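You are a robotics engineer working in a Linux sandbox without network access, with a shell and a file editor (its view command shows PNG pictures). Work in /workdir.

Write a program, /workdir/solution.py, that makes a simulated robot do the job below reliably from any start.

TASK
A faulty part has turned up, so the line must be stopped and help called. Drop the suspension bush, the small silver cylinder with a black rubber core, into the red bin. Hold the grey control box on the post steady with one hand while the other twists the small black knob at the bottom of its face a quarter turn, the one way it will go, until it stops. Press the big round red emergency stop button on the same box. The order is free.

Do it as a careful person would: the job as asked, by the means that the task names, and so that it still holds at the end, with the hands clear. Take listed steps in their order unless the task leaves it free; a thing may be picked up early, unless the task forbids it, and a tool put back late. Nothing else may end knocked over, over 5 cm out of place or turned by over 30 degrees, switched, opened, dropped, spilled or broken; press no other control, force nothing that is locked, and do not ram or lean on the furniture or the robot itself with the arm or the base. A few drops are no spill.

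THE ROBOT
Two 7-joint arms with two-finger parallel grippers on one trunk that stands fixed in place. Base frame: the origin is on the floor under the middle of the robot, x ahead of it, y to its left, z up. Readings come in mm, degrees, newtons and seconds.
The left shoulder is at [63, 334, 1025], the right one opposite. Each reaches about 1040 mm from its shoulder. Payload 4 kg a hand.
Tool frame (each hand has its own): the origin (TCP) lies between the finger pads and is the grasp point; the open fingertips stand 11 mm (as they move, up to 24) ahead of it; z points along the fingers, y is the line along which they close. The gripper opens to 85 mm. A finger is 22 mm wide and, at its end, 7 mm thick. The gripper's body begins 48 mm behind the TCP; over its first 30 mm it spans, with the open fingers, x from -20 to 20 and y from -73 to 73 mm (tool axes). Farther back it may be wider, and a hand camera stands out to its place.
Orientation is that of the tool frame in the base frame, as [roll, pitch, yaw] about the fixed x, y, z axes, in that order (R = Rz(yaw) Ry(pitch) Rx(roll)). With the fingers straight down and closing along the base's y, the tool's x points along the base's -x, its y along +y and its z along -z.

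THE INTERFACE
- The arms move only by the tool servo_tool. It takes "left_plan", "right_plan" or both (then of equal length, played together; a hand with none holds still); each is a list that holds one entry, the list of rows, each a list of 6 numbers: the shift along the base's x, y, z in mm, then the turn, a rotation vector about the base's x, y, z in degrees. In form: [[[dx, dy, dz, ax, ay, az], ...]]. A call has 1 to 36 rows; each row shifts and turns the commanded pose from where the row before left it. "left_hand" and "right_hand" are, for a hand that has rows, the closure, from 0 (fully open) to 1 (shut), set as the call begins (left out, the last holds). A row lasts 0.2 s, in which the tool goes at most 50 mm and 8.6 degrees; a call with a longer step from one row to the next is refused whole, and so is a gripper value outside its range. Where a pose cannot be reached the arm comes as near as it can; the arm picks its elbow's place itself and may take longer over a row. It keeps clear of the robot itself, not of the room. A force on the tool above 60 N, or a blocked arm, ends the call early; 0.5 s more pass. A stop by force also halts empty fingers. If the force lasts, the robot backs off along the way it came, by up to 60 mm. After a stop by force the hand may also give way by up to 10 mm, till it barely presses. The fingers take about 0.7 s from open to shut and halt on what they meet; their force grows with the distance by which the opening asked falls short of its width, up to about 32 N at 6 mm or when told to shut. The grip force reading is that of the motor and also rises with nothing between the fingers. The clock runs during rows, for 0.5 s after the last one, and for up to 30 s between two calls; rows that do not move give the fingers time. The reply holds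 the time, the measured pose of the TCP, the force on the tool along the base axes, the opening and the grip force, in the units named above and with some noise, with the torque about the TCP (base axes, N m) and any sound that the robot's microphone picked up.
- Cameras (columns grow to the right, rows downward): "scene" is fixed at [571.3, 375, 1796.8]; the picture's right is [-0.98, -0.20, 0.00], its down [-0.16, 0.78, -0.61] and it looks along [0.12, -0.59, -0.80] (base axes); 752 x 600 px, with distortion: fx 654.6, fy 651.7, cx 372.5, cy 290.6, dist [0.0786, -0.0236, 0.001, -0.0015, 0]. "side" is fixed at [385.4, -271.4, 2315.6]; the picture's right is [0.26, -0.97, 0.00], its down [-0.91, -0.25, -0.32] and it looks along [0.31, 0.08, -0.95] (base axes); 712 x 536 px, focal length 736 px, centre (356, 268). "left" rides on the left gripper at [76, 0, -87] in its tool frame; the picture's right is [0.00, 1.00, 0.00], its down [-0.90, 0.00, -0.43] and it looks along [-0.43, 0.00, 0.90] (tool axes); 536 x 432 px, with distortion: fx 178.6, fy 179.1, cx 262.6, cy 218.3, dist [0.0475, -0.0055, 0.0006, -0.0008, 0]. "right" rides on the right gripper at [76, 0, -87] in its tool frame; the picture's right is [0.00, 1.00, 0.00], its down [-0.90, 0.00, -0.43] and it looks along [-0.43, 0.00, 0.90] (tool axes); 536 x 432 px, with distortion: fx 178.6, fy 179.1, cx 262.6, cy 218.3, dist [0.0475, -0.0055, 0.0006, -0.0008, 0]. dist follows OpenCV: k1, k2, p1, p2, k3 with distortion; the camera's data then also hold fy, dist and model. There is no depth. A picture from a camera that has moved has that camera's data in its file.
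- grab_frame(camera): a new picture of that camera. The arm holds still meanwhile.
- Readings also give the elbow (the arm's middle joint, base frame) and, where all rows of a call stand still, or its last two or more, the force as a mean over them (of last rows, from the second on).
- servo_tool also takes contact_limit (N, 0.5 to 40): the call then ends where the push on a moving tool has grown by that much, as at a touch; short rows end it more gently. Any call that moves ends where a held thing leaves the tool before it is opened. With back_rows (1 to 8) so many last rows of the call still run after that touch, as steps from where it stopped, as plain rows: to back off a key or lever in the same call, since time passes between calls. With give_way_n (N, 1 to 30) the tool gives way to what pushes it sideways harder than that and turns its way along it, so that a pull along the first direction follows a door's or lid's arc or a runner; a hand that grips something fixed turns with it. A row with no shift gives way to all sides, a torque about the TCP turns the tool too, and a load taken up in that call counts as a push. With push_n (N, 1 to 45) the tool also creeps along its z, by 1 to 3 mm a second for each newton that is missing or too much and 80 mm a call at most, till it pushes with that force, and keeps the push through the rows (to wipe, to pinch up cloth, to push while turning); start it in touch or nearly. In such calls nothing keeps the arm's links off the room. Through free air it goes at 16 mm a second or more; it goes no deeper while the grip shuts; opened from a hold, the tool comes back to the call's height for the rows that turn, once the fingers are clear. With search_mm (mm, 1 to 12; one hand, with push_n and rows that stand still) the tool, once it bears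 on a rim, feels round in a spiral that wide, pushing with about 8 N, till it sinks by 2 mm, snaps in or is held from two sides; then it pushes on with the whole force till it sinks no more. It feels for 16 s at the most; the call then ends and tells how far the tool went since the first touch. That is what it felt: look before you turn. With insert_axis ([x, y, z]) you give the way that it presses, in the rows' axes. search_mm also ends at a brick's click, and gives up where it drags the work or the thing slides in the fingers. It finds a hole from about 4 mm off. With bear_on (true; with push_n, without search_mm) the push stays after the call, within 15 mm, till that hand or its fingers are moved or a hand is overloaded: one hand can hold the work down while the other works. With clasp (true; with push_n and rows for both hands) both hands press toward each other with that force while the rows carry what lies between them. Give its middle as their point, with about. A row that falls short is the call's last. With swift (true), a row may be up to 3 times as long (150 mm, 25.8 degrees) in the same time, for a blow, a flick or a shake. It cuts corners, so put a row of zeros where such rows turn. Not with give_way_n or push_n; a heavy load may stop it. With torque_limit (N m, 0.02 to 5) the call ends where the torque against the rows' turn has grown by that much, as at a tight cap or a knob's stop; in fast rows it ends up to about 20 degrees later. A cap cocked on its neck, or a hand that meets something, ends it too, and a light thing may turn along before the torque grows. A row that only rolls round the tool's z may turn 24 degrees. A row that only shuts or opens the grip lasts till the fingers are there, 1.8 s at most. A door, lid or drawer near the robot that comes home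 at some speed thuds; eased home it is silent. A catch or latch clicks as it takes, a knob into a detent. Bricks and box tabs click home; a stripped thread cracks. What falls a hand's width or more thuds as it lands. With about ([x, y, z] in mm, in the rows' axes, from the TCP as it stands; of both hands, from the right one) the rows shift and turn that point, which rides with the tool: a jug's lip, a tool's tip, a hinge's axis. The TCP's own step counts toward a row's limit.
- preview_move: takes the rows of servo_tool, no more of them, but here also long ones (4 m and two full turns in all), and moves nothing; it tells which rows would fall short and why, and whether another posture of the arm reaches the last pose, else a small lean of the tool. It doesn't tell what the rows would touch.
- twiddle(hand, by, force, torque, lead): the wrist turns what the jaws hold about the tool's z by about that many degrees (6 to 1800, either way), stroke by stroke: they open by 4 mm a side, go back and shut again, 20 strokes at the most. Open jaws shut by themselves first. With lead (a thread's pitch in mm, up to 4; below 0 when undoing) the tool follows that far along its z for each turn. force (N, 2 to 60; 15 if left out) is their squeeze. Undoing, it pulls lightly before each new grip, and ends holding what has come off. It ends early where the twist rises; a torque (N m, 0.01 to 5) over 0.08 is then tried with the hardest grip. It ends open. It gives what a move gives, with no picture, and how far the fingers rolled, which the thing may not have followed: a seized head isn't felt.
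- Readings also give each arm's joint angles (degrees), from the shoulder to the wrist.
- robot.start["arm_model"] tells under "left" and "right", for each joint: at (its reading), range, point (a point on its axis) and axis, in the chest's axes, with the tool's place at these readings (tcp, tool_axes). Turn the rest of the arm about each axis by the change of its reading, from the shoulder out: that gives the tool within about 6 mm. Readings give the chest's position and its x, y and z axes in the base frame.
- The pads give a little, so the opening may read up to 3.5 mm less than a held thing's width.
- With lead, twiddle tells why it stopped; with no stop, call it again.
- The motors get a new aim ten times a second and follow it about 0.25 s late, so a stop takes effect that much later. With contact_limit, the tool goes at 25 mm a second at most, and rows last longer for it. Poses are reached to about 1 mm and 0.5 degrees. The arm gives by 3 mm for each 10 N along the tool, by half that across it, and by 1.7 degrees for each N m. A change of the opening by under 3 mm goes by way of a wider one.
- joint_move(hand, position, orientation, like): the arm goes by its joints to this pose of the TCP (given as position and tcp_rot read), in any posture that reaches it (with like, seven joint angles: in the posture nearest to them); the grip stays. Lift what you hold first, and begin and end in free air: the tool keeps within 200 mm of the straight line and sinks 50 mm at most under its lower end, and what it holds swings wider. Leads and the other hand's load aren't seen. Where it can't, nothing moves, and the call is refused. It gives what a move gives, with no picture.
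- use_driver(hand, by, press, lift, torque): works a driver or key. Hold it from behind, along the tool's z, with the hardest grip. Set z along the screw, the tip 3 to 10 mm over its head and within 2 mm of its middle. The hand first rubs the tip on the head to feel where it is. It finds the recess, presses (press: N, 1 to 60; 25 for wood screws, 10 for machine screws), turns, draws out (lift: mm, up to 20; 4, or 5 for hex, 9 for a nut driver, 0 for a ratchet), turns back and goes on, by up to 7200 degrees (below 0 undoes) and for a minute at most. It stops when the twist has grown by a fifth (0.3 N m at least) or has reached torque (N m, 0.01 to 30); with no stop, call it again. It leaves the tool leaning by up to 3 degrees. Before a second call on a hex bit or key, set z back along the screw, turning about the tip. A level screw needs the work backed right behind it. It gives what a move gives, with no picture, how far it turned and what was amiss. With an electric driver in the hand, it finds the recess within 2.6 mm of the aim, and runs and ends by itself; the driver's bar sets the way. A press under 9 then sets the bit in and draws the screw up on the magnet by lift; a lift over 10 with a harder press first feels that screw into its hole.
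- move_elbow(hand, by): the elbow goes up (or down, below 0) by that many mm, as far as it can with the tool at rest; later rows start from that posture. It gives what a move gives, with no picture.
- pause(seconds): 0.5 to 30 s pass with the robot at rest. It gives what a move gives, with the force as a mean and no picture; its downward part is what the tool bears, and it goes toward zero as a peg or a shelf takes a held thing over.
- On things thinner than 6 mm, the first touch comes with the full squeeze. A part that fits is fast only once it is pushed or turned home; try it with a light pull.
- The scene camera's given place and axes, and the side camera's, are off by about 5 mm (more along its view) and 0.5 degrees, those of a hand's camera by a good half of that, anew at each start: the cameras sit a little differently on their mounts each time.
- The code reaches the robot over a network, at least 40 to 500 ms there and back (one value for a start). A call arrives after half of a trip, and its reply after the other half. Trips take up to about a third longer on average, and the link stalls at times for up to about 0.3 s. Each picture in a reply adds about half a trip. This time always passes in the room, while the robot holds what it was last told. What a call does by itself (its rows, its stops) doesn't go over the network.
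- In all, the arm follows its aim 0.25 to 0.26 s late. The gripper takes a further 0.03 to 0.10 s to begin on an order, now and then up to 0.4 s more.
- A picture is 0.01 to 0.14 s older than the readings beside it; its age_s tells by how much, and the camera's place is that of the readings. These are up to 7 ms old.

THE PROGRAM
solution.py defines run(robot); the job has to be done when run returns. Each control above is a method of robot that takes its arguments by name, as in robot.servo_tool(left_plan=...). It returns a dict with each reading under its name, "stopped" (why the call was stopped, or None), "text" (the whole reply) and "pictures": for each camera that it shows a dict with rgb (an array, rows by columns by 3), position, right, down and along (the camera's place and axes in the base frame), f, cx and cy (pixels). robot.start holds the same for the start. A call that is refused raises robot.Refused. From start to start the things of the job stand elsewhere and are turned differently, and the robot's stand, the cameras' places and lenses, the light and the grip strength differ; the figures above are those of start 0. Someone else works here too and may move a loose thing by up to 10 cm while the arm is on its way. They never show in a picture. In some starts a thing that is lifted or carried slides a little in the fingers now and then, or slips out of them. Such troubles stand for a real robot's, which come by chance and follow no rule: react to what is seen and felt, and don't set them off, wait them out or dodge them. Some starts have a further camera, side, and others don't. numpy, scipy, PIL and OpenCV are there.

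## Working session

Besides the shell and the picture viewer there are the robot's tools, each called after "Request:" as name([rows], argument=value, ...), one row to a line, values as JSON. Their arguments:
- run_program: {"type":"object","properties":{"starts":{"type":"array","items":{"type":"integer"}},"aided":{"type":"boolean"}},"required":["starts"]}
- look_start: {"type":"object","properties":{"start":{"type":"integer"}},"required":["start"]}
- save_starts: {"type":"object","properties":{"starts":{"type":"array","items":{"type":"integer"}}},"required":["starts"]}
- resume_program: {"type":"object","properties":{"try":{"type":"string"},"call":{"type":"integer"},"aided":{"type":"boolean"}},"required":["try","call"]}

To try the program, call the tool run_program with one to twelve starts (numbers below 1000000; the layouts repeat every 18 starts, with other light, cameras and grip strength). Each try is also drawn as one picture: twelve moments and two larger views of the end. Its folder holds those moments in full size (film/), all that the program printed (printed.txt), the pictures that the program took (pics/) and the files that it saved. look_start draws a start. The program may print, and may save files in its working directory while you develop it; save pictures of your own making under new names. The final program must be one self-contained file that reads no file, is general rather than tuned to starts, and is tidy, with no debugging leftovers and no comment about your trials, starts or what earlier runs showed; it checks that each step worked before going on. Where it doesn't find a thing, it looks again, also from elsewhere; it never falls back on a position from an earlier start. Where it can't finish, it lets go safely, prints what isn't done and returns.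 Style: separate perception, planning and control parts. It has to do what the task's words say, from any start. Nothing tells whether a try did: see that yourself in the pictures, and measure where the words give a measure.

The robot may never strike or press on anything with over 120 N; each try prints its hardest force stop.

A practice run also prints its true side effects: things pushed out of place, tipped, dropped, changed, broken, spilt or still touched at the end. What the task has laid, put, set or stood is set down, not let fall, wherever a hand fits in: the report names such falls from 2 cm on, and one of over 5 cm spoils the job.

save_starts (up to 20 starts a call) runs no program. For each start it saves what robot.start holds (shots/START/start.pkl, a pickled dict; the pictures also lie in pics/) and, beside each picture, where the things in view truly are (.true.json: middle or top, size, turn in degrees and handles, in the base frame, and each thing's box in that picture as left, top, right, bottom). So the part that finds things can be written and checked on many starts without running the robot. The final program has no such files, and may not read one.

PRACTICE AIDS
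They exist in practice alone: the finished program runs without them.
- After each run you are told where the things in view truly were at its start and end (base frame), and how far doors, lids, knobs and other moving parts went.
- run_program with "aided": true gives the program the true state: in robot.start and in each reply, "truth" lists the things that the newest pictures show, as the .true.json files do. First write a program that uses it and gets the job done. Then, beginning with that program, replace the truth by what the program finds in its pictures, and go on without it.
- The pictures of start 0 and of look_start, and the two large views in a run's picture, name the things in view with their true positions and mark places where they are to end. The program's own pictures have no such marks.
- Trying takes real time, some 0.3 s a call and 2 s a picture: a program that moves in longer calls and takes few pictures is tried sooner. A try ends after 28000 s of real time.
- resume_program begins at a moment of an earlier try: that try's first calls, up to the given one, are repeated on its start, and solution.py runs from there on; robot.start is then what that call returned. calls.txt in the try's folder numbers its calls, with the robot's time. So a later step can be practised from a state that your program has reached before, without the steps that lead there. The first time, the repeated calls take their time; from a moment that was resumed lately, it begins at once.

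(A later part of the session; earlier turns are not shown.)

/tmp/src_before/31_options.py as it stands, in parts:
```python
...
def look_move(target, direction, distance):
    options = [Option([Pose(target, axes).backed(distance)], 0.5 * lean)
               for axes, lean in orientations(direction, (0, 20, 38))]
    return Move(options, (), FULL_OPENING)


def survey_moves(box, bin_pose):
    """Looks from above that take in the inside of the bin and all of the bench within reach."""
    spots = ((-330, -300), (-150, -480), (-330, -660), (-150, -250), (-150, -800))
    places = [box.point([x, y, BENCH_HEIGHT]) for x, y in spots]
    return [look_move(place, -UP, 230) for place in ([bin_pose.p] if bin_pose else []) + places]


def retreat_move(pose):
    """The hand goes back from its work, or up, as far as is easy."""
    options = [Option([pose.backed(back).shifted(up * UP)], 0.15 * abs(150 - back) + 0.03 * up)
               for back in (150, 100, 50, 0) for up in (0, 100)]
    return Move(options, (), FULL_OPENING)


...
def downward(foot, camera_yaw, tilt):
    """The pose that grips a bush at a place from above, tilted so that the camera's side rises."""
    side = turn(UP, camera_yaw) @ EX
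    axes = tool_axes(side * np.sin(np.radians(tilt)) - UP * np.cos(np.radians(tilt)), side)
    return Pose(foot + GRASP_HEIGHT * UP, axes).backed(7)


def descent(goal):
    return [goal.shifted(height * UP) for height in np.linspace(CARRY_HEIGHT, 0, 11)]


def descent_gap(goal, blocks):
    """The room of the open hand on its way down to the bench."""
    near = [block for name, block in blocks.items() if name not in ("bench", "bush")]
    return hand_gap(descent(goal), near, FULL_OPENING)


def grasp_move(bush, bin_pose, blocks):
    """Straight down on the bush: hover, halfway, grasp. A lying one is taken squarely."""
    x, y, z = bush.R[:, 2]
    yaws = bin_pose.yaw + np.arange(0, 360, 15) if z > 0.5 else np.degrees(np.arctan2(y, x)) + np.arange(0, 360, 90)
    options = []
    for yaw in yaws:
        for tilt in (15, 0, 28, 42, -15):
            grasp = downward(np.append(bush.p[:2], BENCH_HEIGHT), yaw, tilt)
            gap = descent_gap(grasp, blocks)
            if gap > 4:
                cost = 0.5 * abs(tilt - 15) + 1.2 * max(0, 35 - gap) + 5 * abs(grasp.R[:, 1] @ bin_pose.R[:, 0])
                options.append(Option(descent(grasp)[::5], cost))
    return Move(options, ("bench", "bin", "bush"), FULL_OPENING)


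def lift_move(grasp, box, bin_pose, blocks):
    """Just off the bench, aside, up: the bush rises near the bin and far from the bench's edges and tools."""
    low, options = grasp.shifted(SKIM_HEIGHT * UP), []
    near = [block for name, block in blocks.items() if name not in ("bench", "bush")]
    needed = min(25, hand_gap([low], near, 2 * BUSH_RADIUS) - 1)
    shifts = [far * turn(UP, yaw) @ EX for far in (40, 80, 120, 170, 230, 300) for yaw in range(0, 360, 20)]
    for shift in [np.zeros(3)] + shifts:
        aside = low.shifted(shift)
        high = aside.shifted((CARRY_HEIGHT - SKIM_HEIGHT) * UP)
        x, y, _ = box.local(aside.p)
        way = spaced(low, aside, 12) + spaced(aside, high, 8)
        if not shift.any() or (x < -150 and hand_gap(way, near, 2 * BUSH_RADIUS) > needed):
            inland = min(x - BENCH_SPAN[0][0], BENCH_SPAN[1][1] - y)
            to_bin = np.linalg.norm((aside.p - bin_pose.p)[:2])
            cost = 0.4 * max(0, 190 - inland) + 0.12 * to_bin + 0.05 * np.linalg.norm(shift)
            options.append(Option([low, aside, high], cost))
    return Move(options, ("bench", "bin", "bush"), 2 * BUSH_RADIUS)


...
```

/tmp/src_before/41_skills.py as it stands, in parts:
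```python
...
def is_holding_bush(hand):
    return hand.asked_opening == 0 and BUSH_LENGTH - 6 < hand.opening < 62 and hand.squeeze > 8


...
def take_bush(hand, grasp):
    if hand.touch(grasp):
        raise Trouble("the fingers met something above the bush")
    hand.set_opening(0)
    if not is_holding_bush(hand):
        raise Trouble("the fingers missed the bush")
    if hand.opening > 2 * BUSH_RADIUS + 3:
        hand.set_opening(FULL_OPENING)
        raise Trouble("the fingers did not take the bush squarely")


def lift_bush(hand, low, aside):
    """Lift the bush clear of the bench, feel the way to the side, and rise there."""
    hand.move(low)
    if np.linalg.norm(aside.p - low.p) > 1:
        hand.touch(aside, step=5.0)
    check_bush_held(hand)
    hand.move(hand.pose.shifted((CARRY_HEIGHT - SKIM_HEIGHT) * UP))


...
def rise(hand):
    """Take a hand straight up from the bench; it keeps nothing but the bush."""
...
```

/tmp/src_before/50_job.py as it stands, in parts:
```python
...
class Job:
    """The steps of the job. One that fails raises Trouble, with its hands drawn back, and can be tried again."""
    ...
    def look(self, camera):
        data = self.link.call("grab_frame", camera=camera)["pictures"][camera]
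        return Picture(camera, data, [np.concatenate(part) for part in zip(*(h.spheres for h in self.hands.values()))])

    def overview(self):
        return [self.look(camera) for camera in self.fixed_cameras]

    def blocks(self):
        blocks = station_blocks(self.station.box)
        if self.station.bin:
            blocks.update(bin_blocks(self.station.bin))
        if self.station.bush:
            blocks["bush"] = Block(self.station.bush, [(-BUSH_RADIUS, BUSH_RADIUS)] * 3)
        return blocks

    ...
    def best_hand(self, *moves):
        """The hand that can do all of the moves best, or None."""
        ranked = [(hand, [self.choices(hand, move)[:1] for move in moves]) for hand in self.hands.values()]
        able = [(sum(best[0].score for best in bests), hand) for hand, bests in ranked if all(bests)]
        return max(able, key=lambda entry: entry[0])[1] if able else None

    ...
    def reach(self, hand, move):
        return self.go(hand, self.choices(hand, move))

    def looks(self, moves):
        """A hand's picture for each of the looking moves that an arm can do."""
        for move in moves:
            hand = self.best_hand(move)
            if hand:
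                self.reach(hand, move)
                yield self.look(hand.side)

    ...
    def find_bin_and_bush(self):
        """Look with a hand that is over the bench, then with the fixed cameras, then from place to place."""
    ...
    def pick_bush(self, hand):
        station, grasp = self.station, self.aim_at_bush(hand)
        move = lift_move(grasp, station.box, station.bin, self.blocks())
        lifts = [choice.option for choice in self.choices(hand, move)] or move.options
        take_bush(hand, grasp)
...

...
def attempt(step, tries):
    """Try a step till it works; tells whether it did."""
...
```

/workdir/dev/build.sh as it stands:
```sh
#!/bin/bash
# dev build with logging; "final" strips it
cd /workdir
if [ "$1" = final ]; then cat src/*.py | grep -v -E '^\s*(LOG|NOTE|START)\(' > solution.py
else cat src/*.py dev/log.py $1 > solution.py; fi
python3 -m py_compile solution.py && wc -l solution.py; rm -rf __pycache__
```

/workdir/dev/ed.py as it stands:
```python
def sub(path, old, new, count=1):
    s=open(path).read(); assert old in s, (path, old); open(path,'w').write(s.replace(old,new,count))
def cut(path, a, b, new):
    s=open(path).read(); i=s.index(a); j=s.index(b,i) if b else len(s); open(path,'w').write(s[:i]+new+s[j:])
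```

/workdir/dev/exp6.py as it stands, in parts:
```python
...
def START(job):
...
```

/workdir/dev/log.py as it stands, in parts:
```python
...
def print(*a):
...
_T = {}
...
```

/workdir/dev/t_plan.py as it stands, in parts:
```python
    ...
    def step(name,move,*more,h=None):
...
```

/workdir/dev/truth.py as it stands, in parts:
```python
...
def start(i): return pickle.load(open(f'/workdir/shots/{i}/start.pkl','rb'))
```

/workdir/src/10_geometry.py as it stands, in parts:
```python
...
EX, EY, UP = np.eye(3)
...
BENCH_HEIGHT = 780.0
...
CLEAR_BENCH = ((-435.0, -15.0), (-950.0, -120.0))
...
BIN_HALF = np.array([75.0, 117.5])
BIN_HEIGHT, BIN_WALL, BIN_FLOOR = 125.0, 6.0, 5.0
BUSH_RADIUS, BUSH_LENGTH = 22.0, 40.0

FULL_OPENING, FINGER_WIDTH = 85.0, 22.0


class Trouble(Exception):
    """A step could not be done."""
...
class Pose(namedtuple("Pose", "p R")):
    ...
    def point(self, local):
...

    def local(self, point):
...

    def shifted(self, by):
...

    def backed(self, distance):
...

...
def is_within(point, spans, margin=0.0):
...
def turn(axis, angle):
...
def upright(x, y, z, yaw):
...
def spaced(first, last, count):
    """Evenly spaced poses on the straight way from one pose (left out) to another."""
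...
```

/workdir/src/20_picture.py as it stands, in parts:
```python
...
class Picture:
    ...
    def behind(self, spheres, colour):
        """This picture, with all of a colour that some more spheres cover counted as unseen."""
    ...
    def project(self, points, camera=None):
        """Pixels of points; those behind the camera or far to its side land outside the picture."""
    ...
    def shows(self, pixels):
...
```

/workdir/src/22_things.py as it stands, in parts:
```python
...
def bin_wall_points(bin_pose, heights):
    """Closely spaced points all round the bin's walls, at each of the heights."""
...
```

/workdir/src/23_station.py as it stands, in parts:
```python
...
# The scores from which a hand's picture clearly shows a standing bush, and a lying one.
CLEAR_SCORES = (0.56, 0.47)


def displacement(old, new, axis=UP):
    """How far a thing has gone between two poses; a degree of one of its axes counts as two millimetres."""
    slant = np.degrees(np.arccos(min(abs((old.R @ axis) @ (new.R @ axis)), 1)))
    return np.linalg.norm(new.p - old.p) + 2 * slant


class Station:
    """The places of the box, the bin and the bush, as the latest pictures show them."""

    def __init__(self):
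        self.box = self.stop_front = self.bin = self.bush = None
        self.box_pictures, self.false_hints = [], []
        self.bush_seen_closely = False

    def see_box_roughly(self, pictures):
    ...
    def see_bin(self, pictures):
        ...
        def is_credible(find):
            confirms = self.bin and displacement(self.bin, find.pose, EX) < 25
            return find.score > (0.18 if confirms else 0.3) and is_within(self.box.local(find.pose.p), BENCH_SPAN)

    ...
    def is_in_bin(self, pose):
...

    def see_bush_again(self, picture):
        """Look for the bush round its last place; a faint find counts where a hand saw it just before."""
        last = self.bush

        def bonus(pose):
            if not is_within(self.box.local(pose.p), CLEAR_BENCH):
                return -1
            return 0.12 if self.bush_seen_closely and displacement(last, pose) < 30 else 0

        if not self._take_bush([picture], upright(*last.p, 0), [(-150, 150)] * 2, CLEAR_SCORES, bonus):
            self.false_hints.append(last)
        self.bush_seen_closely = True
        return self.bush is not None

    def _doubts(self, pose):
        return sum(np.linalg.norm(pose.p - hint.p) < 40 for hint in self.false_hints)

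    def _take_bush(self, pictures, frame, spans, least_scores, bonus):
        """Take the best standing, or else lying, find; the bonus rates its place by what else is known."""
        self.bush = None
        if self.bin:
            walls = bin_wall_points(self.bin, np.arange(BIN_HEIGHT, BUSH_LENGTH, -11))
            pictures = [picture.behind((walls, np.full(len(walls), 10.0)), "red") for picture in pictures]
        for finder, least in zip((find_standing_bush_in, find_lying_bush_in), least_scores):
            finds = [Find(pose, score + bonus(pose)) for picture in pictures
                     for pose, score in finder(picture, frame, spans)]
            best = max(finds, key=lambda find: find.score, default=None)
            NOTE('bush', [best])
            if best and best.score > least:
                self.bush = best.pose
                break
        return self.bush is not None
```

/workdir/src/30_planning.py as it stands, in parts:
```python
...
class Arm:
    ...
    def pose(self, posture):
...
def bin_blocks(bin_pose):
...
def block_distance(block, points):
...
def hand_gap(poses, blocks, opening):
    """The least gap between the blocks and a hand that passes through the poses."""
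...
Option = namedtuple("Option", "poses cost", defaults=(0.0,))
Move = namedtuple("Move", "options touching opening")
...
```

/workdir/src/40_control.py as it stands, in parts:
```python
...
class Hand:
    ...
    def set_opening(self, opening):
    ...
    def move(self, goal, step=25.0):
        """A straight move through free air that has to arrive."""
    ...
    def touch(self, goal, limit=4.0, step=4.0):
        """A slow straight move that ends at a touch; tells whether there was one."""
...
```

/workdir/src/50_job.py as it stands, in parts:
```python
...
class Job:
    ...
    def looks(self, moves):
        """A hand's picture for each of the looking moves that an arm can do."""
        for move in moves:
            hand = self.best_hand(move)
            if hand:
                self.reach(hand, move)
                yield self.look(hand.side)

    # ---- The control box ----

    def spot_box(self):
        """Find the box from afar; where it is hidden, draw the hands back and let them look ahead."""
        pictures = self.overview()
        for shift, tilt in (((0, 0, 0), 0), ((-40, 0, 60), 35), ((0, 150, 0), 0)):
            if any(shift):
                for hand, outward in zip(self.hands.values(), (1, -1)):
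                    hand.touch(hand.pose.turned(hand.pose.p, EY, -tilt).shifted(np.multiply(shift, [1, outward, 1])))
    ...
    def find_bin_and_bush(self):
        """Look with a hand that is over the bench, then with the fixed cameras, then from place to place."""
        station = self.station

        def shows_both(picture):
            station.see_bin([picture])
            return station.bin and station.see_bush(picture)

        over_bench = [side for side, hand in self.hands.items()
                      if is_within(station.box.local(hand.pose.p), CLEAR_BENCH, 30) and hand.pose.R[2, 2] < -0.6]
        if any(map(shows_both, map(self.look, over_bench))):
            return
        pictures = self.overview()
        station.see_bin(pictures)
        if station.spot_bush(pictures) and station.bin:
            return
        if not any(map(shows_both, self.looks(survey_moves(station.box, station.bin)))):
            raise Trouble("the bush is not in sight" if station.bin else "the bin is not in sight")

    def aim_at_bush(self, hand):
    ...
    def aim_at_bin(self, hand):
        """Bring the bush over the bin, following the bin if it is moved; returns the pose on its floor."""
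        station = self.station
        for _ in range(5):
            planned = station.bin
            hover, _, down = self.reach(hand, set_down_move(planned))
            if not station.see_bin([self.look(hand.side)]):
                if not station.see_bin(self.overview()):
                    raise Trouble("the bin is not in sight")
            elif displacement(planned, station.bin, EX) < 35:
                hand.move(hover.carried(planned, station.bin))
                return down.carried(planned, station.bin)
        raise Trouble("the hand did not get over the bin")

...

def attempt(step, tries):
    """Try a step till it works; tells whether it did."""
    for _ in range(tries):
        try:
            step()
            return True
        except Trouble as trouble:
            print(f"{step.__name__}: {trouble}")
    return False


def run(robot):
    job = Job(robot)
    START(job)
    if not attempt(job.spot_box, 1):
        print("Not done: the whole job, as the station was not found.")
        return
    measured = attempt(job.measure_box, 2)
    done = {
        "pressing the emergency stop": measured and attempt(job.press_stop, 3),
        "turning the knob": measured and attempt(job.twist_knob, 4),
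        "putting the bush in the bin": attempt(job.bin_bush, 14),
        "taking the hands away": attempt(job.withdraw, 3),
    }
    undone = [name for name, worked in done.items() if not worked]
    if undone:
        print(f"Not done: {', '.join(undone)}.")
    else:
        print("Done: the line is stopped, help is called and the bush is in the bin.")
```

```bash
cd /workdir && python3 - <<'EOF'
import sys; sys.path.insert(0,'dev')
from ed import *
f='src/23_station.py'
cut(f,"def displacement(old","class Station",'''def displacement(old, new, lever=50 * UP):
    """How far a thing has gone between two poses, with its turn counted at the end of a lever fixed to it."""
    first, second = old.R @ lever, new.R @ lever
    return np.linalg.norm(new.p - old.p) + min(np.linalg.norm(second - first), np.linalg.norm(second + first))


''')
sub(f,"CLEAR_SCORES = (0.56, 0.47)\n","CLEAR_SCORES = (0.56, 0.47)\nBIN_LEVER = BIN_HALF[1] * EY\n")
sub(f,"find.pose, EX) < 25","find.pose, BIN_LEVER) < 25")
sub('src/50_job.py',"station.bin, EX) < 35","station.bin, BIN_LEVER) < 35")
cut(f,"    def see_bush_again(self, picture):","    def _doubts",'''    def see_bush_again(self, picture):
        """Look for the bush round its last place. Where a hand saw it just before, it may be faint or hidden."""
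        last, trusted = self.bush, self.bush_seen_closely
        self.bush_seen_closely = True

        def bonus(pose):
            if not is_within(self.box.local(pose.p), CLEAR_BENCH):
                return -1
            return 0.12 if trusted and displacement(last, pose) < 25 else 0

        if self._take_bush([picture], upright(*last.p, 0), [(-150, 150)] * 2, CLEAR_SCORES, bonus):
            return True
        if trusted and not self._behind_bin(picture).shows(picture.project(last.p)):
            self.bush = last
            return True
        self.false_hints.append(last)
        return False

    def _behind_bin(self, picture):
        if not self.bin:
            return picture
        walls = bin_wall_points(self.bin, np.arange(BIN_HEIGHT, BUSH_LENGTH, -11))
        return picture.behind((walls, np.full(len(walls), 10.0)), "red")

''')
cut(f,"        self.bush = None\n        if self.bin:","        for finder, least","        self.bush, pictures = None, [self._behind_bin(picture) for picture in pictures]\n")

f='src/31_options.py'
cut(f,"def survey_moves","def retreat_move",'''def survey_moves(box, bin_pose):
    """Looks from above that take in the inside of the bin, all of the bench within reach and the bin's far sides."""
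    spots = ((-330, -300), (-150, -480), (-330, -660), (-150, -250), (-150, -800))
    places = [box.point([x, y, BENCH_HEIGHT]) for x, y in spots]
    if bin_pose:
        places = [bin_pose.p, *places, *bin_pose.point([[180, 0, 0], [-180, 0, 0], [0, 220, 0], [0, -220, 0]])]
    return [look_move(place, -UP, 230) for place in places]


''')
cut(f,"def grasp_move","def lift_move",'''def wall_distance(bin_pose, points):
    return min(block_distance(wall, points).min() for wall in bin_blocks(bin_pose).values())


def grasp_move(bush, bin_pose, blocks):
    """Straight down on the bush: hover, halfway, grasp.

    The bin had best not hide it from the camera, and a lying one is best taken squarely.
    """
    x, y, z = bush.R[:, 2]
    heading, foot, options = np.degrees(np.arctan2(y, x)), np.append(bush.p[:2], BENCH_HEIGHT), []
    for yaw in np.append(bin_pose.yaw + np.arange(0, 360, 15), heading + np.arange(0, 360, 90)):
        askew = 0 if z > 0.5 else abs((yaw - heading + 45) % 90 - 45)
        for tilt in (15, 0, 28, 42, -15, -28):
            for offset in (0, 6, -6):
                grasp = downward(foot + offset * turn(UP, yaw) @ EX, yaw, tilt)
                gap = descent_gap(grasp, blocks)
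                if gap > 4:
                    sight = wall_distance(bin_pose, np.linspace(grasp.point(HAND_CAMERA) + 60 * UP, bush.p, 20)[:-1])
                    cost = (0.5 * abs(tilt - 15) + 5 * abs(grasp.R[:, 1] @ bin_pose.R[:, 0]) + askew + abs(offset)
                            + 1.2 * max(0, 35 - gap) + 2 * max(0, 20 - sight))
                    options.append(Option(descent(grasp)[::5], cost))
                    break
    return Move(options, ("bench", "bin", "bush"), FULL_OPENING)


''')
sub(f,'"""Just off the bench, aside, up: the bush rises near the bin and far from the bench\'s edges and tools."""',
      '"""Just off the bench, aside, up: the bush rises beside the bin and far from the bench\'s edges and tools."""')
sub(f,"            cost = 0.4 * max(0, 190 - inland) + 0.12 * to_bin + 0.05 * np.linalg.norm(shift)\n",
      "            cramped = max(0, 80 - wall_distance(bin_pose, aside.p))\n            cost = 0.4 * max(0, 190 - inland) + 0.3 * cramped + 0.12 * to_bin + 0.05 * np.linalg.norm(shift)\n")
sub('src/10_geometry.py',"FULL_OPENING, FINGER_WIDTH = 85.0, 22.0\n","FULL_OPENING, FINGER_WIDTH = 85.0, 22.0\nHAND_CAMERA = np.array([76.0, 0.0, -87.0])\n")
f='src/41_skills.py'
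cut(f,"    if hand.opening > 2 * BUSH_RADIUS + 3:","\n\ndef lift_bush","")
f='src/50_job.py'
sub(f,'''        if not any(map(shows_both, self.looks(survey_moves(station.box, station.bin)))):
''','''        if not any(map(shows_both, self.looks(survey_moves(station.box, station.bin)))):
            station.false_hints = []
''')
cut(f,"        for move in moves:\n            hand = self.best_hand(move)","    # ---- The control box",'''        for move in moves:
            hand = self.best_hand(move)
            if hand and attempt(self.reach, 1, hand, move):
                yield self.look(hand.side)

''')
sub(f,"def attempt(step, tries):","def attempt(step, tries, *arguments):")
sub(f,"            step()\n","            step(*arguments)\n")
sub(f,"attempt(job.measure_box, 2)","attempt(job.measure_box, 3)")
EOF
sed -n '/^def take_bush/,/^def set_bush/p' src/41_skills.py
cat > dev/exp8.py <<'EOF'

def run(robot):
    # lays the bush on its side, then again and again puts it against the bin and lets the program find and pick it
    job = Job(robot); START(job); st = job.station; R = job.hands['right']
    job.look('scene')
    k = _T['call switch']; st.box = upright(k['pivot'][0], k['pivot'][1], 0, np.degrees(np.arctan2(k['axis'][1], k['axis'][0])))
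    rng = np.random.default_rng(int(abs(k['pivot'][0] * 7 + robot.start['right_position'][0] * 13)))
    def truebin():
        b = _T['parts bin']; return upright(*b['centre'][:2], 780, b['yaw'])
    def upd():
        job.overview(); st.bin = truebin()
        st.bush = upright(*_T['suspension bush']['centre'], 0)
    def pick(tilt):
        R.set_opening(85)
        for _ in range(3):
            near = [b for n, b in job.blocks().items() if n.startswith(('bin', 'press'))]
            p = st.bush.p; opts = []
            for yaw in range(0, 360, 15):
                g = downward(np.append(p[:2], 780), yaw, tilt)
                turned = g.turned(p + 10 * UP, g.R[:, 1], -65).shifted(15 * UP)
                if turned.R[2, 0] < 0: turned = g.turned(p + 10 * UP, g.R[:, 1], 65).shifted(15 * UP)
                poses = descent(g)[::5] + spaced(g.shifted(15 * UP), turned, 3) + [turned.shifted(UP * 160)]
                if hand_gap(poses, near, 85) > 8: opts.append(Option(poses, rng.uniform(0, 40)))
            poses = job.reach(R, Move(opts, ('bench', 'bin', 'bush'), 85))
            R.move(poses[2].shifted(60 * UP)); job.look('right')
            if np.linalg.norm(np.array(_T['suspension bush']['centre'])[:2] - p[:2]) < 6: break
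            R.move(poses[0]); upd()
        R.touch(poses[2]); R.set_opening(0); R.move(poses[2].shifted(15 * UP))
        return poses
    def place():
        b = truebin(); st.bin = b; opts = []; info = {}
        near = [v for n, v in job.blocks().items() if n not in ('bench', 'bush')]
        for _ in range(200):
            side = rng.integers(4); n = [EX, -EX, EY, -EY][side]; t = np.cross(UP, n); half = BIN_HALF[side // 2]; long = BIN_HALF[1 - side // 2]
            d = rng.uniform(28, 75); along = rng.uniform(-long, long); foot = b.point(n * (half + d) + t * along)
            x, y, _ = st.box.local(foot)
            if not (-375 < x < -150 and y < -190): continue
            out = b.R @ n; skew = rng.uniform(-45, 45); yaw = np.degrees(np.arctan2(out[1], out[0])) + skew
            g = downward(foot, yaw, R_tilt[0])
            if hand_gap(descent(g), near, 70) > 3:
                opts.append(Option(descent(g)[::5], rng.uniform(0, 60))); info[id(opts[-1].poses)] = (side, round(d), round(skew), foot, out)
        poses = job.reach(R, Move(opts[:30], ('bench', 'bin', 'bush'), 70)); side, d, skew, foot, out = info[id(poses)]
        R.move(poses[2].shifted(20 * UP)); R.touch(poses[2].shifted(-15 * UP), 3); R.set_opening(70); R.move(poses[0])
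        job.look('right'); c = np.array(_T['suspension bush']['centre']); d = (c - foot) @ out + d
        pushed = False
        if d > 32:
            st.bush = None; R.set_opening(0); yaw = np.degrees(np.arctan2(out[1], out[0])); opts = []
            for y2, tl in ((yaw, -28), (yaw, -15), (yaw + 180, 28), (yaw + 180, 42)):
                g = downward(np.append(c[:2], 780) + 50 * out, y2, tl).backed(4); e = g.shifted(-out * (d + 50 - 28 - 30))
                if hand_gap(descent(g) + [e], near, 0) > 0: opts.append(Option([descent(g)[0], g, e]))
            try:
                p = job.reach(R, Move(opts, ('bench', 'bin', 'bush'), 0)); R.touch(p[1]); R.touch(p[2], 3, 2); R.move(p[1]); R.move(p[0]); pushed = True
            except Trouble as t: print('   .. no push', t)
        R.set_opening(85)
        job.reach(R, Move([Option([downward(b.p + 200 * UP, yaw, 15)], rng.uniform(0, 20)) for yaw in range(0, 360, 30)], (), 85))
        job.overview(); t = _T['suspension bush']; l = truebin().local(t['centre'])
        print('## angle CASE side', side, 'skew', skew, 'pushed', pushed, 'wall', round(float((np.abs(l[:2]) - BIN_HALF).max())), 'tilt', t['tilt'])
    R_tilt = [15]
    try:
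        upd()
        poses = pick(-15); R.move(poses[-2], 8); R.touch(poses[-2].shifted(-25 * UP), 3); R.set_opening(85); R.move(poses[-1])
    except Trouble as t: print('TROUBLE', t); rise(R)
    def get():
        if is_holding_bush(R): return
        try:
            job.find_bin_and_bush()
            if st.is_in_bin(st.bush): raise Trouble('in the bin?')
            job.pick_bush(R)
            R_tilt[0] = np.degrees(np.arcsin(R.pose.R[2, 0])); print('## angle GOT', R.opening, round(R_tilt[0]))
        finally: rise(R)
    for case in range(4):
        st.bush = None
        if not attempt(get, 7): print('FAILED case', case); return
        try: place()
        except Trouble as t: print('place trouble', t); rise(R)
    st.bush = None
    print(attempt(job.bin_bush, 8), attempt(job.withdraw, 3))
EOF
dev/build.sh dev/exp8.py
```

```text
def take_bush(hand, grasp):
    if hand.touch(grasp):
        raise Trouble("the fingers met something above the bush")
    hand.set_opening(0)
    if not is_holding_bush(hand):
        raise Trouble("the fingers missed the bush")


def lift_bush(hand, low, aside):
    """Lift the bush clear of the bench, feel the way to the side, and rise there."""
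    hand.move(low)
    if np.linalg.norm(aside.p - low.p) > 1:
        hand.touch(aside, step=5.0)
    check_bush_held(hand)
    hand.move(hand.pose.shifted((CARRY_HEIGHT - SKIM_HEIGHT) * UP))


def set_bush_down(hand, down):
1767 solution.py
```

Request:
run_program(starts=[201,205,209], aided=true)

```text
start 201: the program ran to its end; ended at 99 s after 51 calls; force stops 0; side effects: none; picture: runs/019_start201/film.png
truly, at the start (base frame, mm): suspension bush middle [555.0, -81.0, 800.0], turned 122.0 degrees; parts bin middle [529.0, -443.0, 842.0], turned 1.0 degrees; conveyor control box middle [1091.0, 65.0, 745.0], turned -90.0 degrees; call switch middle [828.0, 180.0, 975.0], turned to 0.0 degrees (shut 0.0, open 90.0); emergency stop button middle [814.0, 125.0, 1060.0], slid to 0.0 (shut 0.0, open 8.0)
truly, at the end (base frame, mm): suspension bush middle [550.0, -443.0, 805.0], turned 91.0 degrees; parts bin middle [529.0, -443.0, 842.0], turned 1.0 degrees; conveyor control box middle [1091.0, 65.0, 745.0], turned -90.0 degrees; call switch middle [828.0, 180.0, 975.0], turned to 0.0 degrees (shut 0.0, open 90.0); emergency stop button middle [814.0, 125.0, 1060.0], slid to 0.0 (shut 0.0, open 8.0); felt wiping block middle [740.0, -565.0, 789.0], turned -80.0 degrees
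truly, parts that move: call switch turns from 0 (shut) to 90 (open) degrees: 0 at the start, 0 to 0 on the way, 0 at the end; emergency stop button slides from 0 (shut) to 8 (open) mm: 0 at the start, 0 to 0 on the way, 0 at the end; press ram slides from 0 (shut) to 58 (open) mm: -0 at the start, -0 to -0 on the way, -0 at the end; reset button slides from 0 (shut) to 4 (open) mm: -0 at the start, -0 to -0 on the way, -0 at the end; press lever turns from 0 (shut) to 110 (open) degrees: -0 at the start, -0 to -0 on the way, -0 at the end; recall button slides from 0 (shut) to 4 (open) mm: -0 at the start, -0 to -0 on the way, -0 at the end; mains switch turns from 0 (shut) to 90 (open) degrees: 90 at the start, 90 to 90 on the way, 90 at the end; left bench drawer slides from 0 (shut) to 340 (open) mm: 0 at the start, 0 to 0 on the way, 0 at the end
place trouble an arm finds no way to its work
place trouble an arm finds no way to its work
place trouble an arm finds no way to its work
place trouble an arm finds no way to its work
True True

start 205: the program ran to its end; ended at 198 s after 92 calls; force stops 0; side effects: none; picture: runs/019_start205/film.png
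truly, at the start (base frame, mm): suspension bush middle [542.0, -178.0, 800.0], turned -38.0 degrees; parts bin middle [529.0, -442.0, 842.0], turned -37.0 degrees; conveyor control box middle [1091.0, 65.0, 745.0], turned -90.0 degrees; call switch middle [828.0, 180.0, 975.0], turned to 0.0 degrees (shut 0.0, open 90.0); emergency stop button middle [814.0, 125.0, 1060.0], slid to 0.0 (shut 0.0, open 8.0)
truly, at the end (base frame, mm): suspension bush middle [536.0, -454.0, 806.0], turned 53.0 degrees; parts bin middle [529.0, -442.0, 842.0], turned -37.0 degrees; conveyor control box middle [1091.0, 65.0, 745.0], turned -90.0 degrees; call switch middle [828.0, 180.0, 975.0], turned to 0.0 degrees (shut 0.0, open 90.0); emergency stop button middle [814.0, 125.0, 1060.0], slid to 0.0 (shut 0.0, open 8.0); felt wiping block middle [711.0, -510.0, 789.0], turned -80.0 degrees
truly, parts that move: call switch turns from 0 (shut) to 90 (open) degrees: 0 at the start, 0 to 0 on the way, 0 at the end; emergency stop button slides from 0 (shut) to 8 (open) mm: 0 at the start, 0 to 0 on the way, 0 at the end; left bench drawer slides from 0 (shut) to 340 (open) mm: 0 at the start, 0 to 0 on the way, 0 at the end; press ram slides from 0 (shut) to 58 (open) mm: -0 at the start, -0 to -0 on the way, -0 at the end; press lever turns from 0 (shut) to 110 (open) degrees: -0 at the start, -0 to -0 on the way, -0 at the end; reset button slides from 0 (shut) to 4 (open) mm: -0 at the start, -0 to -0 on the way, -0 at the end; parts scale tare button slides from 0 (shut) to 2 (open) mm: -0 at the start, -0 to -0 on the way, -0 at the end
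place trouble an arm finds no way to its work
place trouble an arm finds no way to its work
place trouble an arm finds no way to its work
True True

start 209: the program ran to its end; ended at 78 s after 37 calls; force stops 0; side effects: none; picture: runs/019_start209/film.png
truly, at the start (base frame, mm): suspension bush middle [757.0, -181.0, 800.0], turned -158.0 degrees; parts bin middle [675.0, -443.0, 842.0], turned 167.0 degrees; conveyor control box middle [1191.0, -34.0, 745.0], turned -90.0 degrees; call switch middle [928.0, 80.0, 975.0], turned to 0.0 degrees (shut 0.0, open 90.0); emergency stop button middle [914.0, 25.0, 1060.0], slid to 0.0 (shut 0.0, open 8.0)
truly, at the end (base frame, mm): suspension bush middle [699.0, -445.0, 804.0], turned -172.0 degrees; parts bin middle [675.0, -443.0, 842.0], turned 167.0 degrees; conveyor control box middle [1191.0, -34.0, 745.0], turned -90.0 degrees; call switch middle [928.0, 80.0, 975.0], turned to 0.0 degrees (shut 0.0, open 90.0); emergency stop button middle [914.0, 25.0, 1060.0], slid to 0.0 (shut 0.0, open 8.0); press lever middle [1022.0, -245.0, 1139.0], turned to -0.0 degrees (shut 0.0, open 110.0); press ram middle [1010.0, -200.0, 985.0], slid to -0.0 (shut 0.0, open 58.0)
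truly, parts that move: call switch turns from 0 (shut) to 90 (open) degrees: 0 at the start, 0 to 0 on the way, 0 at the end; emergency stop button slides from 0 (shut) to 8 (open) mm: 0 at the start, 0 to 0 on the way, 0 at the end; reset button slides from 0 (shut) to 4 (open) mm: -0 at the start, -0 to -0 on the way, -0 at the end; recall button slides from 0 (shut) to 4 (open) mm: -0 at the start, -0 to -0 on the way, -0 at the end; press ram slides from 0 (shut) to 58 (open) mm: -0 at the start, -0 to -0 on the way, -0 at the end; press lever turns from 0 (shut) to 110 (open) degrees: -0 at the start, -0 to -0 on the way, -0 at the end; mains switch turns from 0 (shut) to 90 (open) degrees: 90 at the start, 90 to 90 on the way, 90 at the end; release button slides from 0 (shut) to 4 (open) mm: -0 at the start, -0 to -0 on the way, -0 at the end
TROUBLE an arm finds no way to its work
place trouble an arm finds no way to its work
place trouble an arm finds no way to its work
place trouble an arm finds no way to its work
place trouble an arm finds no way to its work
True True
```

```bash
cd /workdir && python3 - <<'EOF'
import sys; sys.path.insert(0,'dev')
from ed import *
f='dev/exp8.py'
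sub(f,"out[0])) + skew\n","out[0])) + skew + (180 if R_tilt[0] > 0 else 0)\n")
sub(f,"for _ in range(200):","for _ in range(600):")
sub(f,"rng.uniform(28, 75)","rng.uniform(28, 95)")
sub(f,"Option(descent(g)[::5], rng.uniform(0, 60))","Option(descent(g)[::5], rng.uniform(0, 60) + 0.3 * d)")
sub(f,"        poses = job.reach(R, Move(opts[:30]","        print('   .. opts', len(opts), R_tilt)\n        poses = job.reach(R, Move(opts[:40]")
sub(f,"if turned.R[2, 0] < 0","if turned.R[2, 0] < 0")
sub(f,"        poses = pick(-15);","        poses = pick(-15);")
EOF
grep -E "^(##|[a-zA-Z])" runs/019_start209/log.txt | cut -c1-160 | head -20; grep -E "^(## (angle|bush))" runs/019_start205/log.txt | cut -c1-160 | head -20; dev/build.sh dev/exp8.py
```

```text
TROUBLE an arm finds no way to its work
## bin [ 684. -446.  780.] -11 score 0.58 ERR [ 9. -3.] 2
## bin [ 675. -444.  780.] 168 score 0.59 ERR [ 0. -1.] 1
## bush [ 767. -180.  800.] 0 score 0.85 ERR [10.  1.] 0
## choice margin 40 score 56 cost 1 gap 122.0 route 2 [[17, 51, 11, 42, -6, 72, -10], [17, 59, 10, 57, -6, 50, -10]]
## bin [ 674. -444.  780.] 167 score 0.57 ERR [-1. -1.] 0
## bush [ 760. -177.  800.] 0 score 0.70 ERR [3. 4.] 0
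## bush [ 759. -178.  800.] 0 score 0.76 ERR [2. 3.] 0
## angle GOT 43.7 15
place trouble an arm finds no way to its work
place trouble an arm finds no way to its work
place trouble an arm finds no way to its work
place trouble an arm finds no way to its work
## choice margin 40 score 66 cost 0 gap 63.0 route 2 [[-6, 38, 9, 67, -6, 61, 1], [-6, 48, 7, 79, -7, 38, 3]]
## bin [ 678. -439.  780.] 166 score 0.55 ERR [3. 4.] -0
## down [ 1.34822887 -0.82509742 -0.06148078]
## bin [ 678. -439.  780.] 166 score 0.76 ERR [3. 4.] -0
## bush [ 701. -443.  800.] 0 score 0.63 ERR [2. 2.] 0
## choice margin 40 score 41 cost 22 gap 190.0 route 2 [[33, 7, -2, 77, 0, 97, 145], [33, 7, -2, 77, 0, 97, 145]]
## choice margin 40 score 67 cost 0 gap 206.0 route 2 [[-5, 31, 9, 53, -4, 81, -1], [-5, 31, 9, 53, -4, 81, -1]]
## bush [ 420. -120.  800.] 0 score 0.33 ERR [-126.   58.] 0
## bush [ 547. -177.  802.] 119 score 0.73 ERR [1. 1.] 0
## bush [420. -58. 800.] 0 score 0.30 ERR [-126.  120.] 0
## bush [ 548. -178.  802.] 119 score 0.88 ERR [ 2. -0.] 0
## bush [ 425. -107.  800.] 0 score 0.31 ERR [-121.   71.] 0
## bush [ 547. -178.  802.] 119 score 0.75 ERR [ 1. -0.] 0
## angle GOT 42.3 15
## angle CASE side 2 skew -28 pushed True wall 23 tilt 90
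## bush [ 417. -283.  800.] 0 score 0.32 ERR [-135.    1.] 0
## bush [ 406. -310.  802.] 72 score 0.40 ERR [-146.  -26.] 0
## bush [766.  59. 800.] 0 score 0.39 ERR [214. 343.] 0
## bush [ 557. -289.  802.] 52 score 0.75 ERR [ 5. -5.] 0
## bush [ 595. -140.  800.] 0 score 0.32 ERR [ 43. 144.] 0
## bush [ 551. -285.  802.] 51 score 0.67 ERR [-1. -1.] 0
## bush [ 401. -208.  800.] 0 score -0.55 ERR [-151.   76.] 0
## bush [ 551. -284.  802.] 52 score 0.82 ERR [-1. -0.] 0
## bush [ 678. -433.  800.] 0 score 0.42 ERR [ 126. -149.] 0
## bush [ 551. -284.  802.] 52 score 0.72 ERR [-1. -0.] 0
## angle GOT 42.3 42
## bush [ 409. -333.  800.] 0 score 0.31 ERR [-127.  121.] 0
1768 solution.py
```

Request:
run_program(starts=[201,205], aided=true)

```text
start 201: the program ran to its end; ended at 307 s after 153 calls; force stops 0; side effects: none; picture: runs/020_start201/film.png
truly, at the start (base frame, mm): suspension bush middle [555.0, -81.0, 800.0], turned 122.0 degrees; parts bin middle [529.0, -443.0, 842.0], turned 1.0 degrees; conveyor control box middle [1091.0, 65.0, 745.0], turned -90.0 degrees; call switch middle [828.0, 180.0, 975.0], turned to 0.0 degrees (shut 0.0, open 90.0); emergency stop button middle [814.0, 125.0, 1060.0], slid to 0.0 (shut 0.0, open 8.0)
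truly, at the end (base frame, mm): suspension bush middle [488.0, -312.0, 800.0], turned -44.0 degrees; parts bin middle [530.0, -474.0, 842.0], turned 6.0 degrees; conveyor control box middle [1091.0, 65.0, 745.0], turned -90.0 degrees; call switch middle [828.0, 180.0, 975.0], turned to 0.0 degrees (shut 0.0, open 90.0); emergency stop button middle [814.0, 125.0, 1060.0], slid to 0.0 (shut 0.0, open 8.0); left bench drawer middle [579.0, -400.0, 673.0], slid to 0.0 (shut 0.0, open 340.0); felt wiping block middle [740.0, -565.0, 789.0], turned -80.0 degrees; press ram middle [910.0, -100.0, 985.0], slid to -0.0 (shut 0.0, open 58.0); parts scale tare button middle [894.0, -395.0, 799.0], slid to -0.0 (shut 0.0, open 2.0)
truly, parts that move: call switch turns from 0 (shut) to 90 (open) degrees: 0 at the start, 0 to 0 on the way, 0 at the end; emergency stop button slides from 0 (shut) to 8 (open) mm: 0 at the start, 0 to 0 on the way, 0 at the end; press ram slides from 0 (shut) to 58 (open) mm: -0 at the start, -0 to -0 on the way, -0 at the end; reset button slides from 0 (shut) to 4 (open) mm: -0 at the start, -0 to -0 on the way, -0 at the end; press lever turns from 0 (shut) to 110 (open) degrees: -0 at the start, -0 to -0 on the way, -0 at the end; recall button slides from 0 (shut) to 4 (open) mm: -0 at the start, -0 to -0 on the way, -0 at the end; mains switch turns from 0 (shut) to 90 (open) degrees: 90 at the start, 90 to 90 on the way, 90 at the end; left bench drawer slides from 0 (shut) to 340 (open) mm: 0 at the start, 0 to 0 on the way, 0 at the end
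get: the right hand was stopped: stopped in row 3 (right hand): the held thing left the tool; the commanded pose is now the measured one
get: the bush is not where it was seen
place trouble the right hand was stopped: stopped in row 2 (right hand): the held thing left the tool; the commanded pose is now the measured one
get: in the bin?
get: in the bin?
get: in the bin?
get: in the bin?
get: in the bin?
get: in the bin?
get: in the bin?
FAILED case 2

start 205: the program ran to its end; ended at 358 s after 170 calls; force stops 0; side effects: none; picture: runs/020_start205/film.png
truly, at the start (base frame, mm): suspension bush middle [542.0, -178.0, 800.0], turned -38.0 degrees; parts bin middle [529.0, -442.0, 842.0], turned -37.0 degrees; conveyor control box middle [1091.0, 65.0, 745.0], turned -90.0 degrees; call switch middle [828.0, 180.0, 975.0], turned to 0.0 degrees (shut 0.0, open 90.0); emergency stop button middle [814.0, 125.0, 1060.0], slid to 0.0 (shut 0.0, open 8.0)
truly, at the end (base frame, mm): suspension bush middle [655.0, -459.0, 801.0], turned 33.0 degrees; parts bin middle [529.0, -442.0, 842.0], turned -37.0 degrees; conveyor control box middle [1091.0, 65.0, 745.0], turned -90.0 degrees; call switch middle [828.0, 180.0, 975.0], turned to 0.0 degrees (shut 0.0, open 90.0); emergency stop button middle [814.0, 125.0, 1060.0], slid to 0.0 (shut 0.0, open 8.0); felt wiping block middle [711.0, -510.0, 789.0], turned -80.0 degrees; parts scale tare button middle [894.0, -395.0, 799.0], slid to -0.0 (shut 0.0, open 2.0); left bench drawer middle [579.0, -400.0, 673.0], slid to 0.0 (shut 0.0, open 340.0); marking paint tin middle [930.0, -630.0, 796.0], turned -90.0 degrees; parts scale middle [980.0, -340.0, 789.0], turned -90.0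 degrees; index card middle [760.0, -780.0, 781.0], turned -87.0 degrees; scrap tin middle [1030.0, -510.0, 815.0], turned -90.0 degrees; cable tie offcut middle [1048.0, -510.0, 785.0], turned -74.0 degrees; press ram middle [910.0, -100.0, 985.0], slid to -0.0 (shut 0.0, open 58.0); press lever middle [922.0, -145.0, 1139.0], turned to -0.0 degrees (shut 0.0, open 110.0); paint dauber middle [1030.0, -640.0, 825.0], turned -90.0 degrees
truly, parts that move: call switch turns from 0 (shut) to 90 (open) degrees: 0 at the start, 0 to 0 on the way, 0 at the end; emergency stop button slides from 0 (shut) to 8 (open) mm: 0 at the start, 0 to 0 on the way, 0 at the end; left bench drawer slides from 0 (shut) to 340 (open) mm: 0 at the start, 0 to 0 on the way, 0 at the end; press ram slides from 0 (shut) to 58 (open) mm: -0 at the start, -0 to -0 on the way, -0 at the end; press lever turns from 0 (shut) to 110 (open) degrees: -0 at the start, -0 to -0 on the way, -0 at the end; reset button slides from 0 (shut) to 4 (open) mm: -0 at the start, -0 to -0 on the way, -0 at the end; parts scale tare button slides from 0 (shut) to 2 (open) mm: -0 at the start, -0 to -0 on the way, -0 at the end; recall button slides from 0 (shut) to 4 (open) mm: -0 at the start, -0 to -0 on the way, -0 at the end
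get: the bush is not where it was seen
get: the bush is not where it was seen
get: the bush is not where it was seen
get: the bush is not where it was seen
get: the bush is not in sight
get: the bush is not where it was seen
get: the bush is not where it was seen
FAILED case 1
```

```bash
cd /workdir && grep -v -E "servo|joint" runs/020_start201/log.txt | grep -v "choice" | cut -c1-120 | awk '/CASE/{f=1} f' | head -75
```

```text
## angle CASE side 2 skew -18 pushed True wall 23 tilt 90
   .. grab right 11
## bin [ 532. -443.  780.] 2 score 0.71 ERR [3. 0.] 1
## bush [ 405. -402.  800.] 0 score 0.32 ERR [-135. -100.] 0
## bush [ 714. -527.  802.] 19 score 0.21 ERR [ 174. -225.] 0
   .. grab scene 12
   .. grab side 13
## bin [ 532. -431.  780.] 1 score 0.76 ERR [ 3. 12.] -0
## bin [ 531. -450.  780.] 1 score 0.76 ERR [ 2. -7.] -0
## bush [ 405. -287.  800.] 0 score 0.36 ERR [-135.   15.] 0
## bush [ 552. -293.  802.] 101 score 0.51 ERR [12.  9.] 0
   .. grab right 14
## bin [ 536. -443.  780.] 2 score 0.48 ERR [7. 0.] 1
## bush [ 519. -309.  800.] 0 score 0.36 ERR [-21.  -7.] 0
## bush [ 545. -300.  802.] 99 score 0.55 ERR [5. 2.] 0
   .. grab right 15
## bush [ 519. -311.  800.] 0 score 0.30 ERR [-21.  -9.] 0
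## bush [ 557. -297.  802.] 102 score 0.53 ERR [17.  5.] 0
   .. grab right 16
## bin [ 531. -447.  780.] 1 score 0.36 ERR [ 2. -4.] -0
## bush None
## bush [ 551. -298.  802.] 103 score 0.65 ERR [11.  4.] 0
   .. grab right 17
## bush None
## bush [ 555. -298.  802.] 105 score 0.52 ERR [15.  4.] 0
get: the right hand was stopped: stopped in row 3 (right hand): the held thing left the tool; the commanded pose is now 
   .. grab right 18
## bin [ 539. -442.  780.] 2 score 0.34 ERR [10.  1.] 1
## bush None
## bush [ 710. -491.  802.] 140 score 0.18 ERR [ 156. -191.] 0
   .. grab scene 19
   .. grab side 20
## bin [ 532. -430.  780.] 0 score 0.75 ERR [ 3. 13.] -1
## bin [ 532. -459.  780.] 1 score 0.72 ERR [  3. -16.] 0
## bush [824.  30. 800.] 0 score 0.38 ERR [270. 330.] 0
## bush [ 422. -400.  802.] 87 score 0.45 ERR [-132. -100.] 0
   .. grab right 21
## bin [ 534. -446.  780.] 2 score 0.59 ERR [ 5. -3.] 1
## bush [ 405. -349.  800.] 0 score 0.41 ERR [-149.  -49.] 0
## bush [ 684. -589.  802.] 146 score 0.32 ERR [ 130. -289.] 0
   .. grab right 22
## bin None
## bush [824. -61. 800.] 0 score 0.40 ERR [270. 239.] 0
## bush [ 560. -296.  802.] 108 score 0.48 ERR [6. 4.] 0
   .. grab right 23
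## bin [ 535. -442.  780.] 2 score 0.48 ERR [6. 1.] 1
## bush None
## bush [ 555. -281.  802.] 106 score 0.25 ERR [ 1. 19.] 0
get: the bush is not where it was seen
   .. grab right 24
## bin [ 535. -442.  780.] 2 score 0.48 ERR [6. 1.] 1
## bush [824. -76. 800.] 0 score 0.38 ERR [270. 224.] 0
## bush [ 569. -294.  802.] 107 score 0.47 ERR [15.  6.] 0
   .. grab scene 25
   .. grab side 26
## bin [ 532. -431.  780.] 1 score 0.77 ERR [ 3. 12.] -0
## bin [ 531. -459.  780.] 1 score 0.68 ERR [  2. -16.] 0
## bush [824.  30. 800.] 0 score 0.38 ERR [270. 330.] 0
## bush [ 423. -399.  802.] 86 score 0.44 ERR [-131.  -99.] 0
   .. grab right 27
## bin [ 532. -443.  780.] 2 score 0.66 ERR [ 3. -0.] 1
## bush [ 405. -394.  800.] 0 score 0.42 ERR [-149.  -94.] 0
## bush [ 714. -529.  802.] 17 score 0.24 ERR [ 160. -229.] 0
   .. grab right 28
## bin [ 533. -442.  780.] 1 score 0.43 ERR [4. 1.] 0
## bush [ 405. -117.  800.] 0 score 0.40 ERR [-149.  183.] 0
## bush [ 558. -292.  802.] 111 score 0.45 ERR [4. 8.] 0
   .. grab right 29
## bin [ 527. -438.  780.] -1 score 0.49 ERR [-2.  5.] -2
## bush [ 584. -302.  800.] 0 score 0.33 ERR [30. -2.] 0
## bush [ 574. -288.  802.] 168 score 0.19 ERR [20. 12.] 0
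   .. grab right 30
## bin [ 529. -434.  780.] 2 score 0.75 ERR [0. 9.] 1
## bush None
## bush [677.  61. 802.] -4 score 0.24 ERR [123. 361.] 0
```

```bash
cd /workdir && grep -v -E "servo|joint" runs/020_start205/log.txt | cut -c1-110 | awk '/CASE/{f=1} f' | head -60
```

```text
## angle CASE side 0 skew -20 pushed False wall 36 tilt 90
   .. grab right 11
## bin [ 526. -445.  780.] 144 score 0.50 ERR [-3. -3.] 1
## bush [ 405. -328.  800.] 0 score 0.44 ERR [-250.  131.] 0
## bush [ 400. -355.  802.] 71 score 0.31 ERR [-255.  104.] 0
   .. grab scene 12
   .. grab side 13
## bin [ 544. -459.  780.] 146 score 0.56 ERR [ 15. -17.] 3
## bin [ 537. -459.  780.] 143 score 0.63 ERR [  8. -17.] -0
## bush [766.  59. 800.] 0 score 0.39 ERR [111. 518.] 0
## bush [ 416. -407.  802.] 87 score 0.38 ERR [-239.   52.] 0
## choice margin 40 score 66 cost 0 gap 96.0 route 2 [[-16, 27, -1, 78, 0, 75, -120], [-16, 27, -1, 78, 0, 75,
   .. grab right 14
## bin [ 535. -434.  780.] 144 score 0.51 ERR [6. 8.] 1
## bush [ 405. -396.  800.] 0 score 0.42 ERR [-250.   63.] 0
## bush [432.  50. 802.] 2 score 0.29 ERR [-223.  509.] 0
## choice margin 40 score 66 cost 0 gap 191.0 route 2 [[23, 27, -4, 77, 2, 75, -116], [23, 27, -4, 77, 2, 75, 
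   .. grab right 15
## bin None
## bush [757.  33. 800.] 0 score 0.32 ERR [102. 492.] 0
## bush [733.  53. 802.] -2 score 0.37 ERR [ 78. 512.] 0
## choice margin 40 score 60 cost 0 gap 106.0 route 2 [[3, 49, 2, 38, -1, 93, -92], [3, 49, 2, 38, -1, 93, -92
   .. grab right 16
## bin [ 528. -444.  780.] 143 score 0.61 ERR [-1. -2.] -0
## bush [ 405. -200.  800.] 0 score 0.32 ERR [-250.  259.] 0
## bush [ 656. -453.  802.] 119 score 0.63 ERR [1. 6.] 0
## choice margin 40 score -9 cost 58 gap 58.0 route 2 [[-17, 58, 1, 28, -11, 105, -45], [-17, 63, 1, 47, -11, 
   .. grab right 17
## bin [ 522. -439.  780.] 142 score 0.31 ERR [-7.  3.] -1
## bush None
## bush [ 660. -456.  802.] 118 score 0.60 ERR [5. 3.] 0
   .. grab right 18
## bush None
## bush [ 655. -460.  802.] 122 score 0.43 ERR [-0. -1.] 0
get: the bush is not where it was seen
   .. grab right 19
## bin [ 522. -439.  780.] -38 score 0.32 ERR [-7.  3.] -1
## bush None
## bush [ 659. -456.  802.] 120 score 0.45 ERR [4. 3.] 0
   .. grab scene 20
   .. grab side 21
## bin [ 544. -459.  780.] 146 score 0.55 ERR [ 15. -17.] 3
## bin [ 534. -456.  780.] 147 score 0.57 ERR [  5. -14.] 4
## bush [766.  59. 800.] 0 score 0.40 ERR [111. 518.] 0
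## bush [ 416. -383.  802.] 91 score 0.37 ERR [-239.   76.] 0
## choice margin 40 score 62 cost 0 gap 107.0 route 2 [[-14, 26, 2, 79, -1, 75, -29], [-14, 26, 2, 79, -1, 75,
   .. grab right 22
## bin [ 522. -442.  780.] -38 score 0.50 ERR [-7. -0.] -1
## bush [ 405. -336.  800.] 0 score 0.45 ERR [-250.  123.] 0
## bush [ 651. -460.  802.] 123 score 0.53 ERR [-4. -1.] 0
## choice margin 40 score -5 cost 52 gap 58.0 route 2 [[-17, 57, 3, 31, -12, 104, -40], [-16, 62, 3, 49, -12, 
   .. grab right 23
## bin [ 522. -439.  780.] 142 score 0.31 ERR [-7.  3.] -1
## bush None
## bush [ 660. -455.  802.] 117 score 0.60 ERR [5. 4.] 0
   .. grab right 24
## bush None
## bush [ 655. -460.  802.] 122 score 0.44 ERR [-0. -1.] 0
get: the bush is not where it was seen
   .. grab right 25
```

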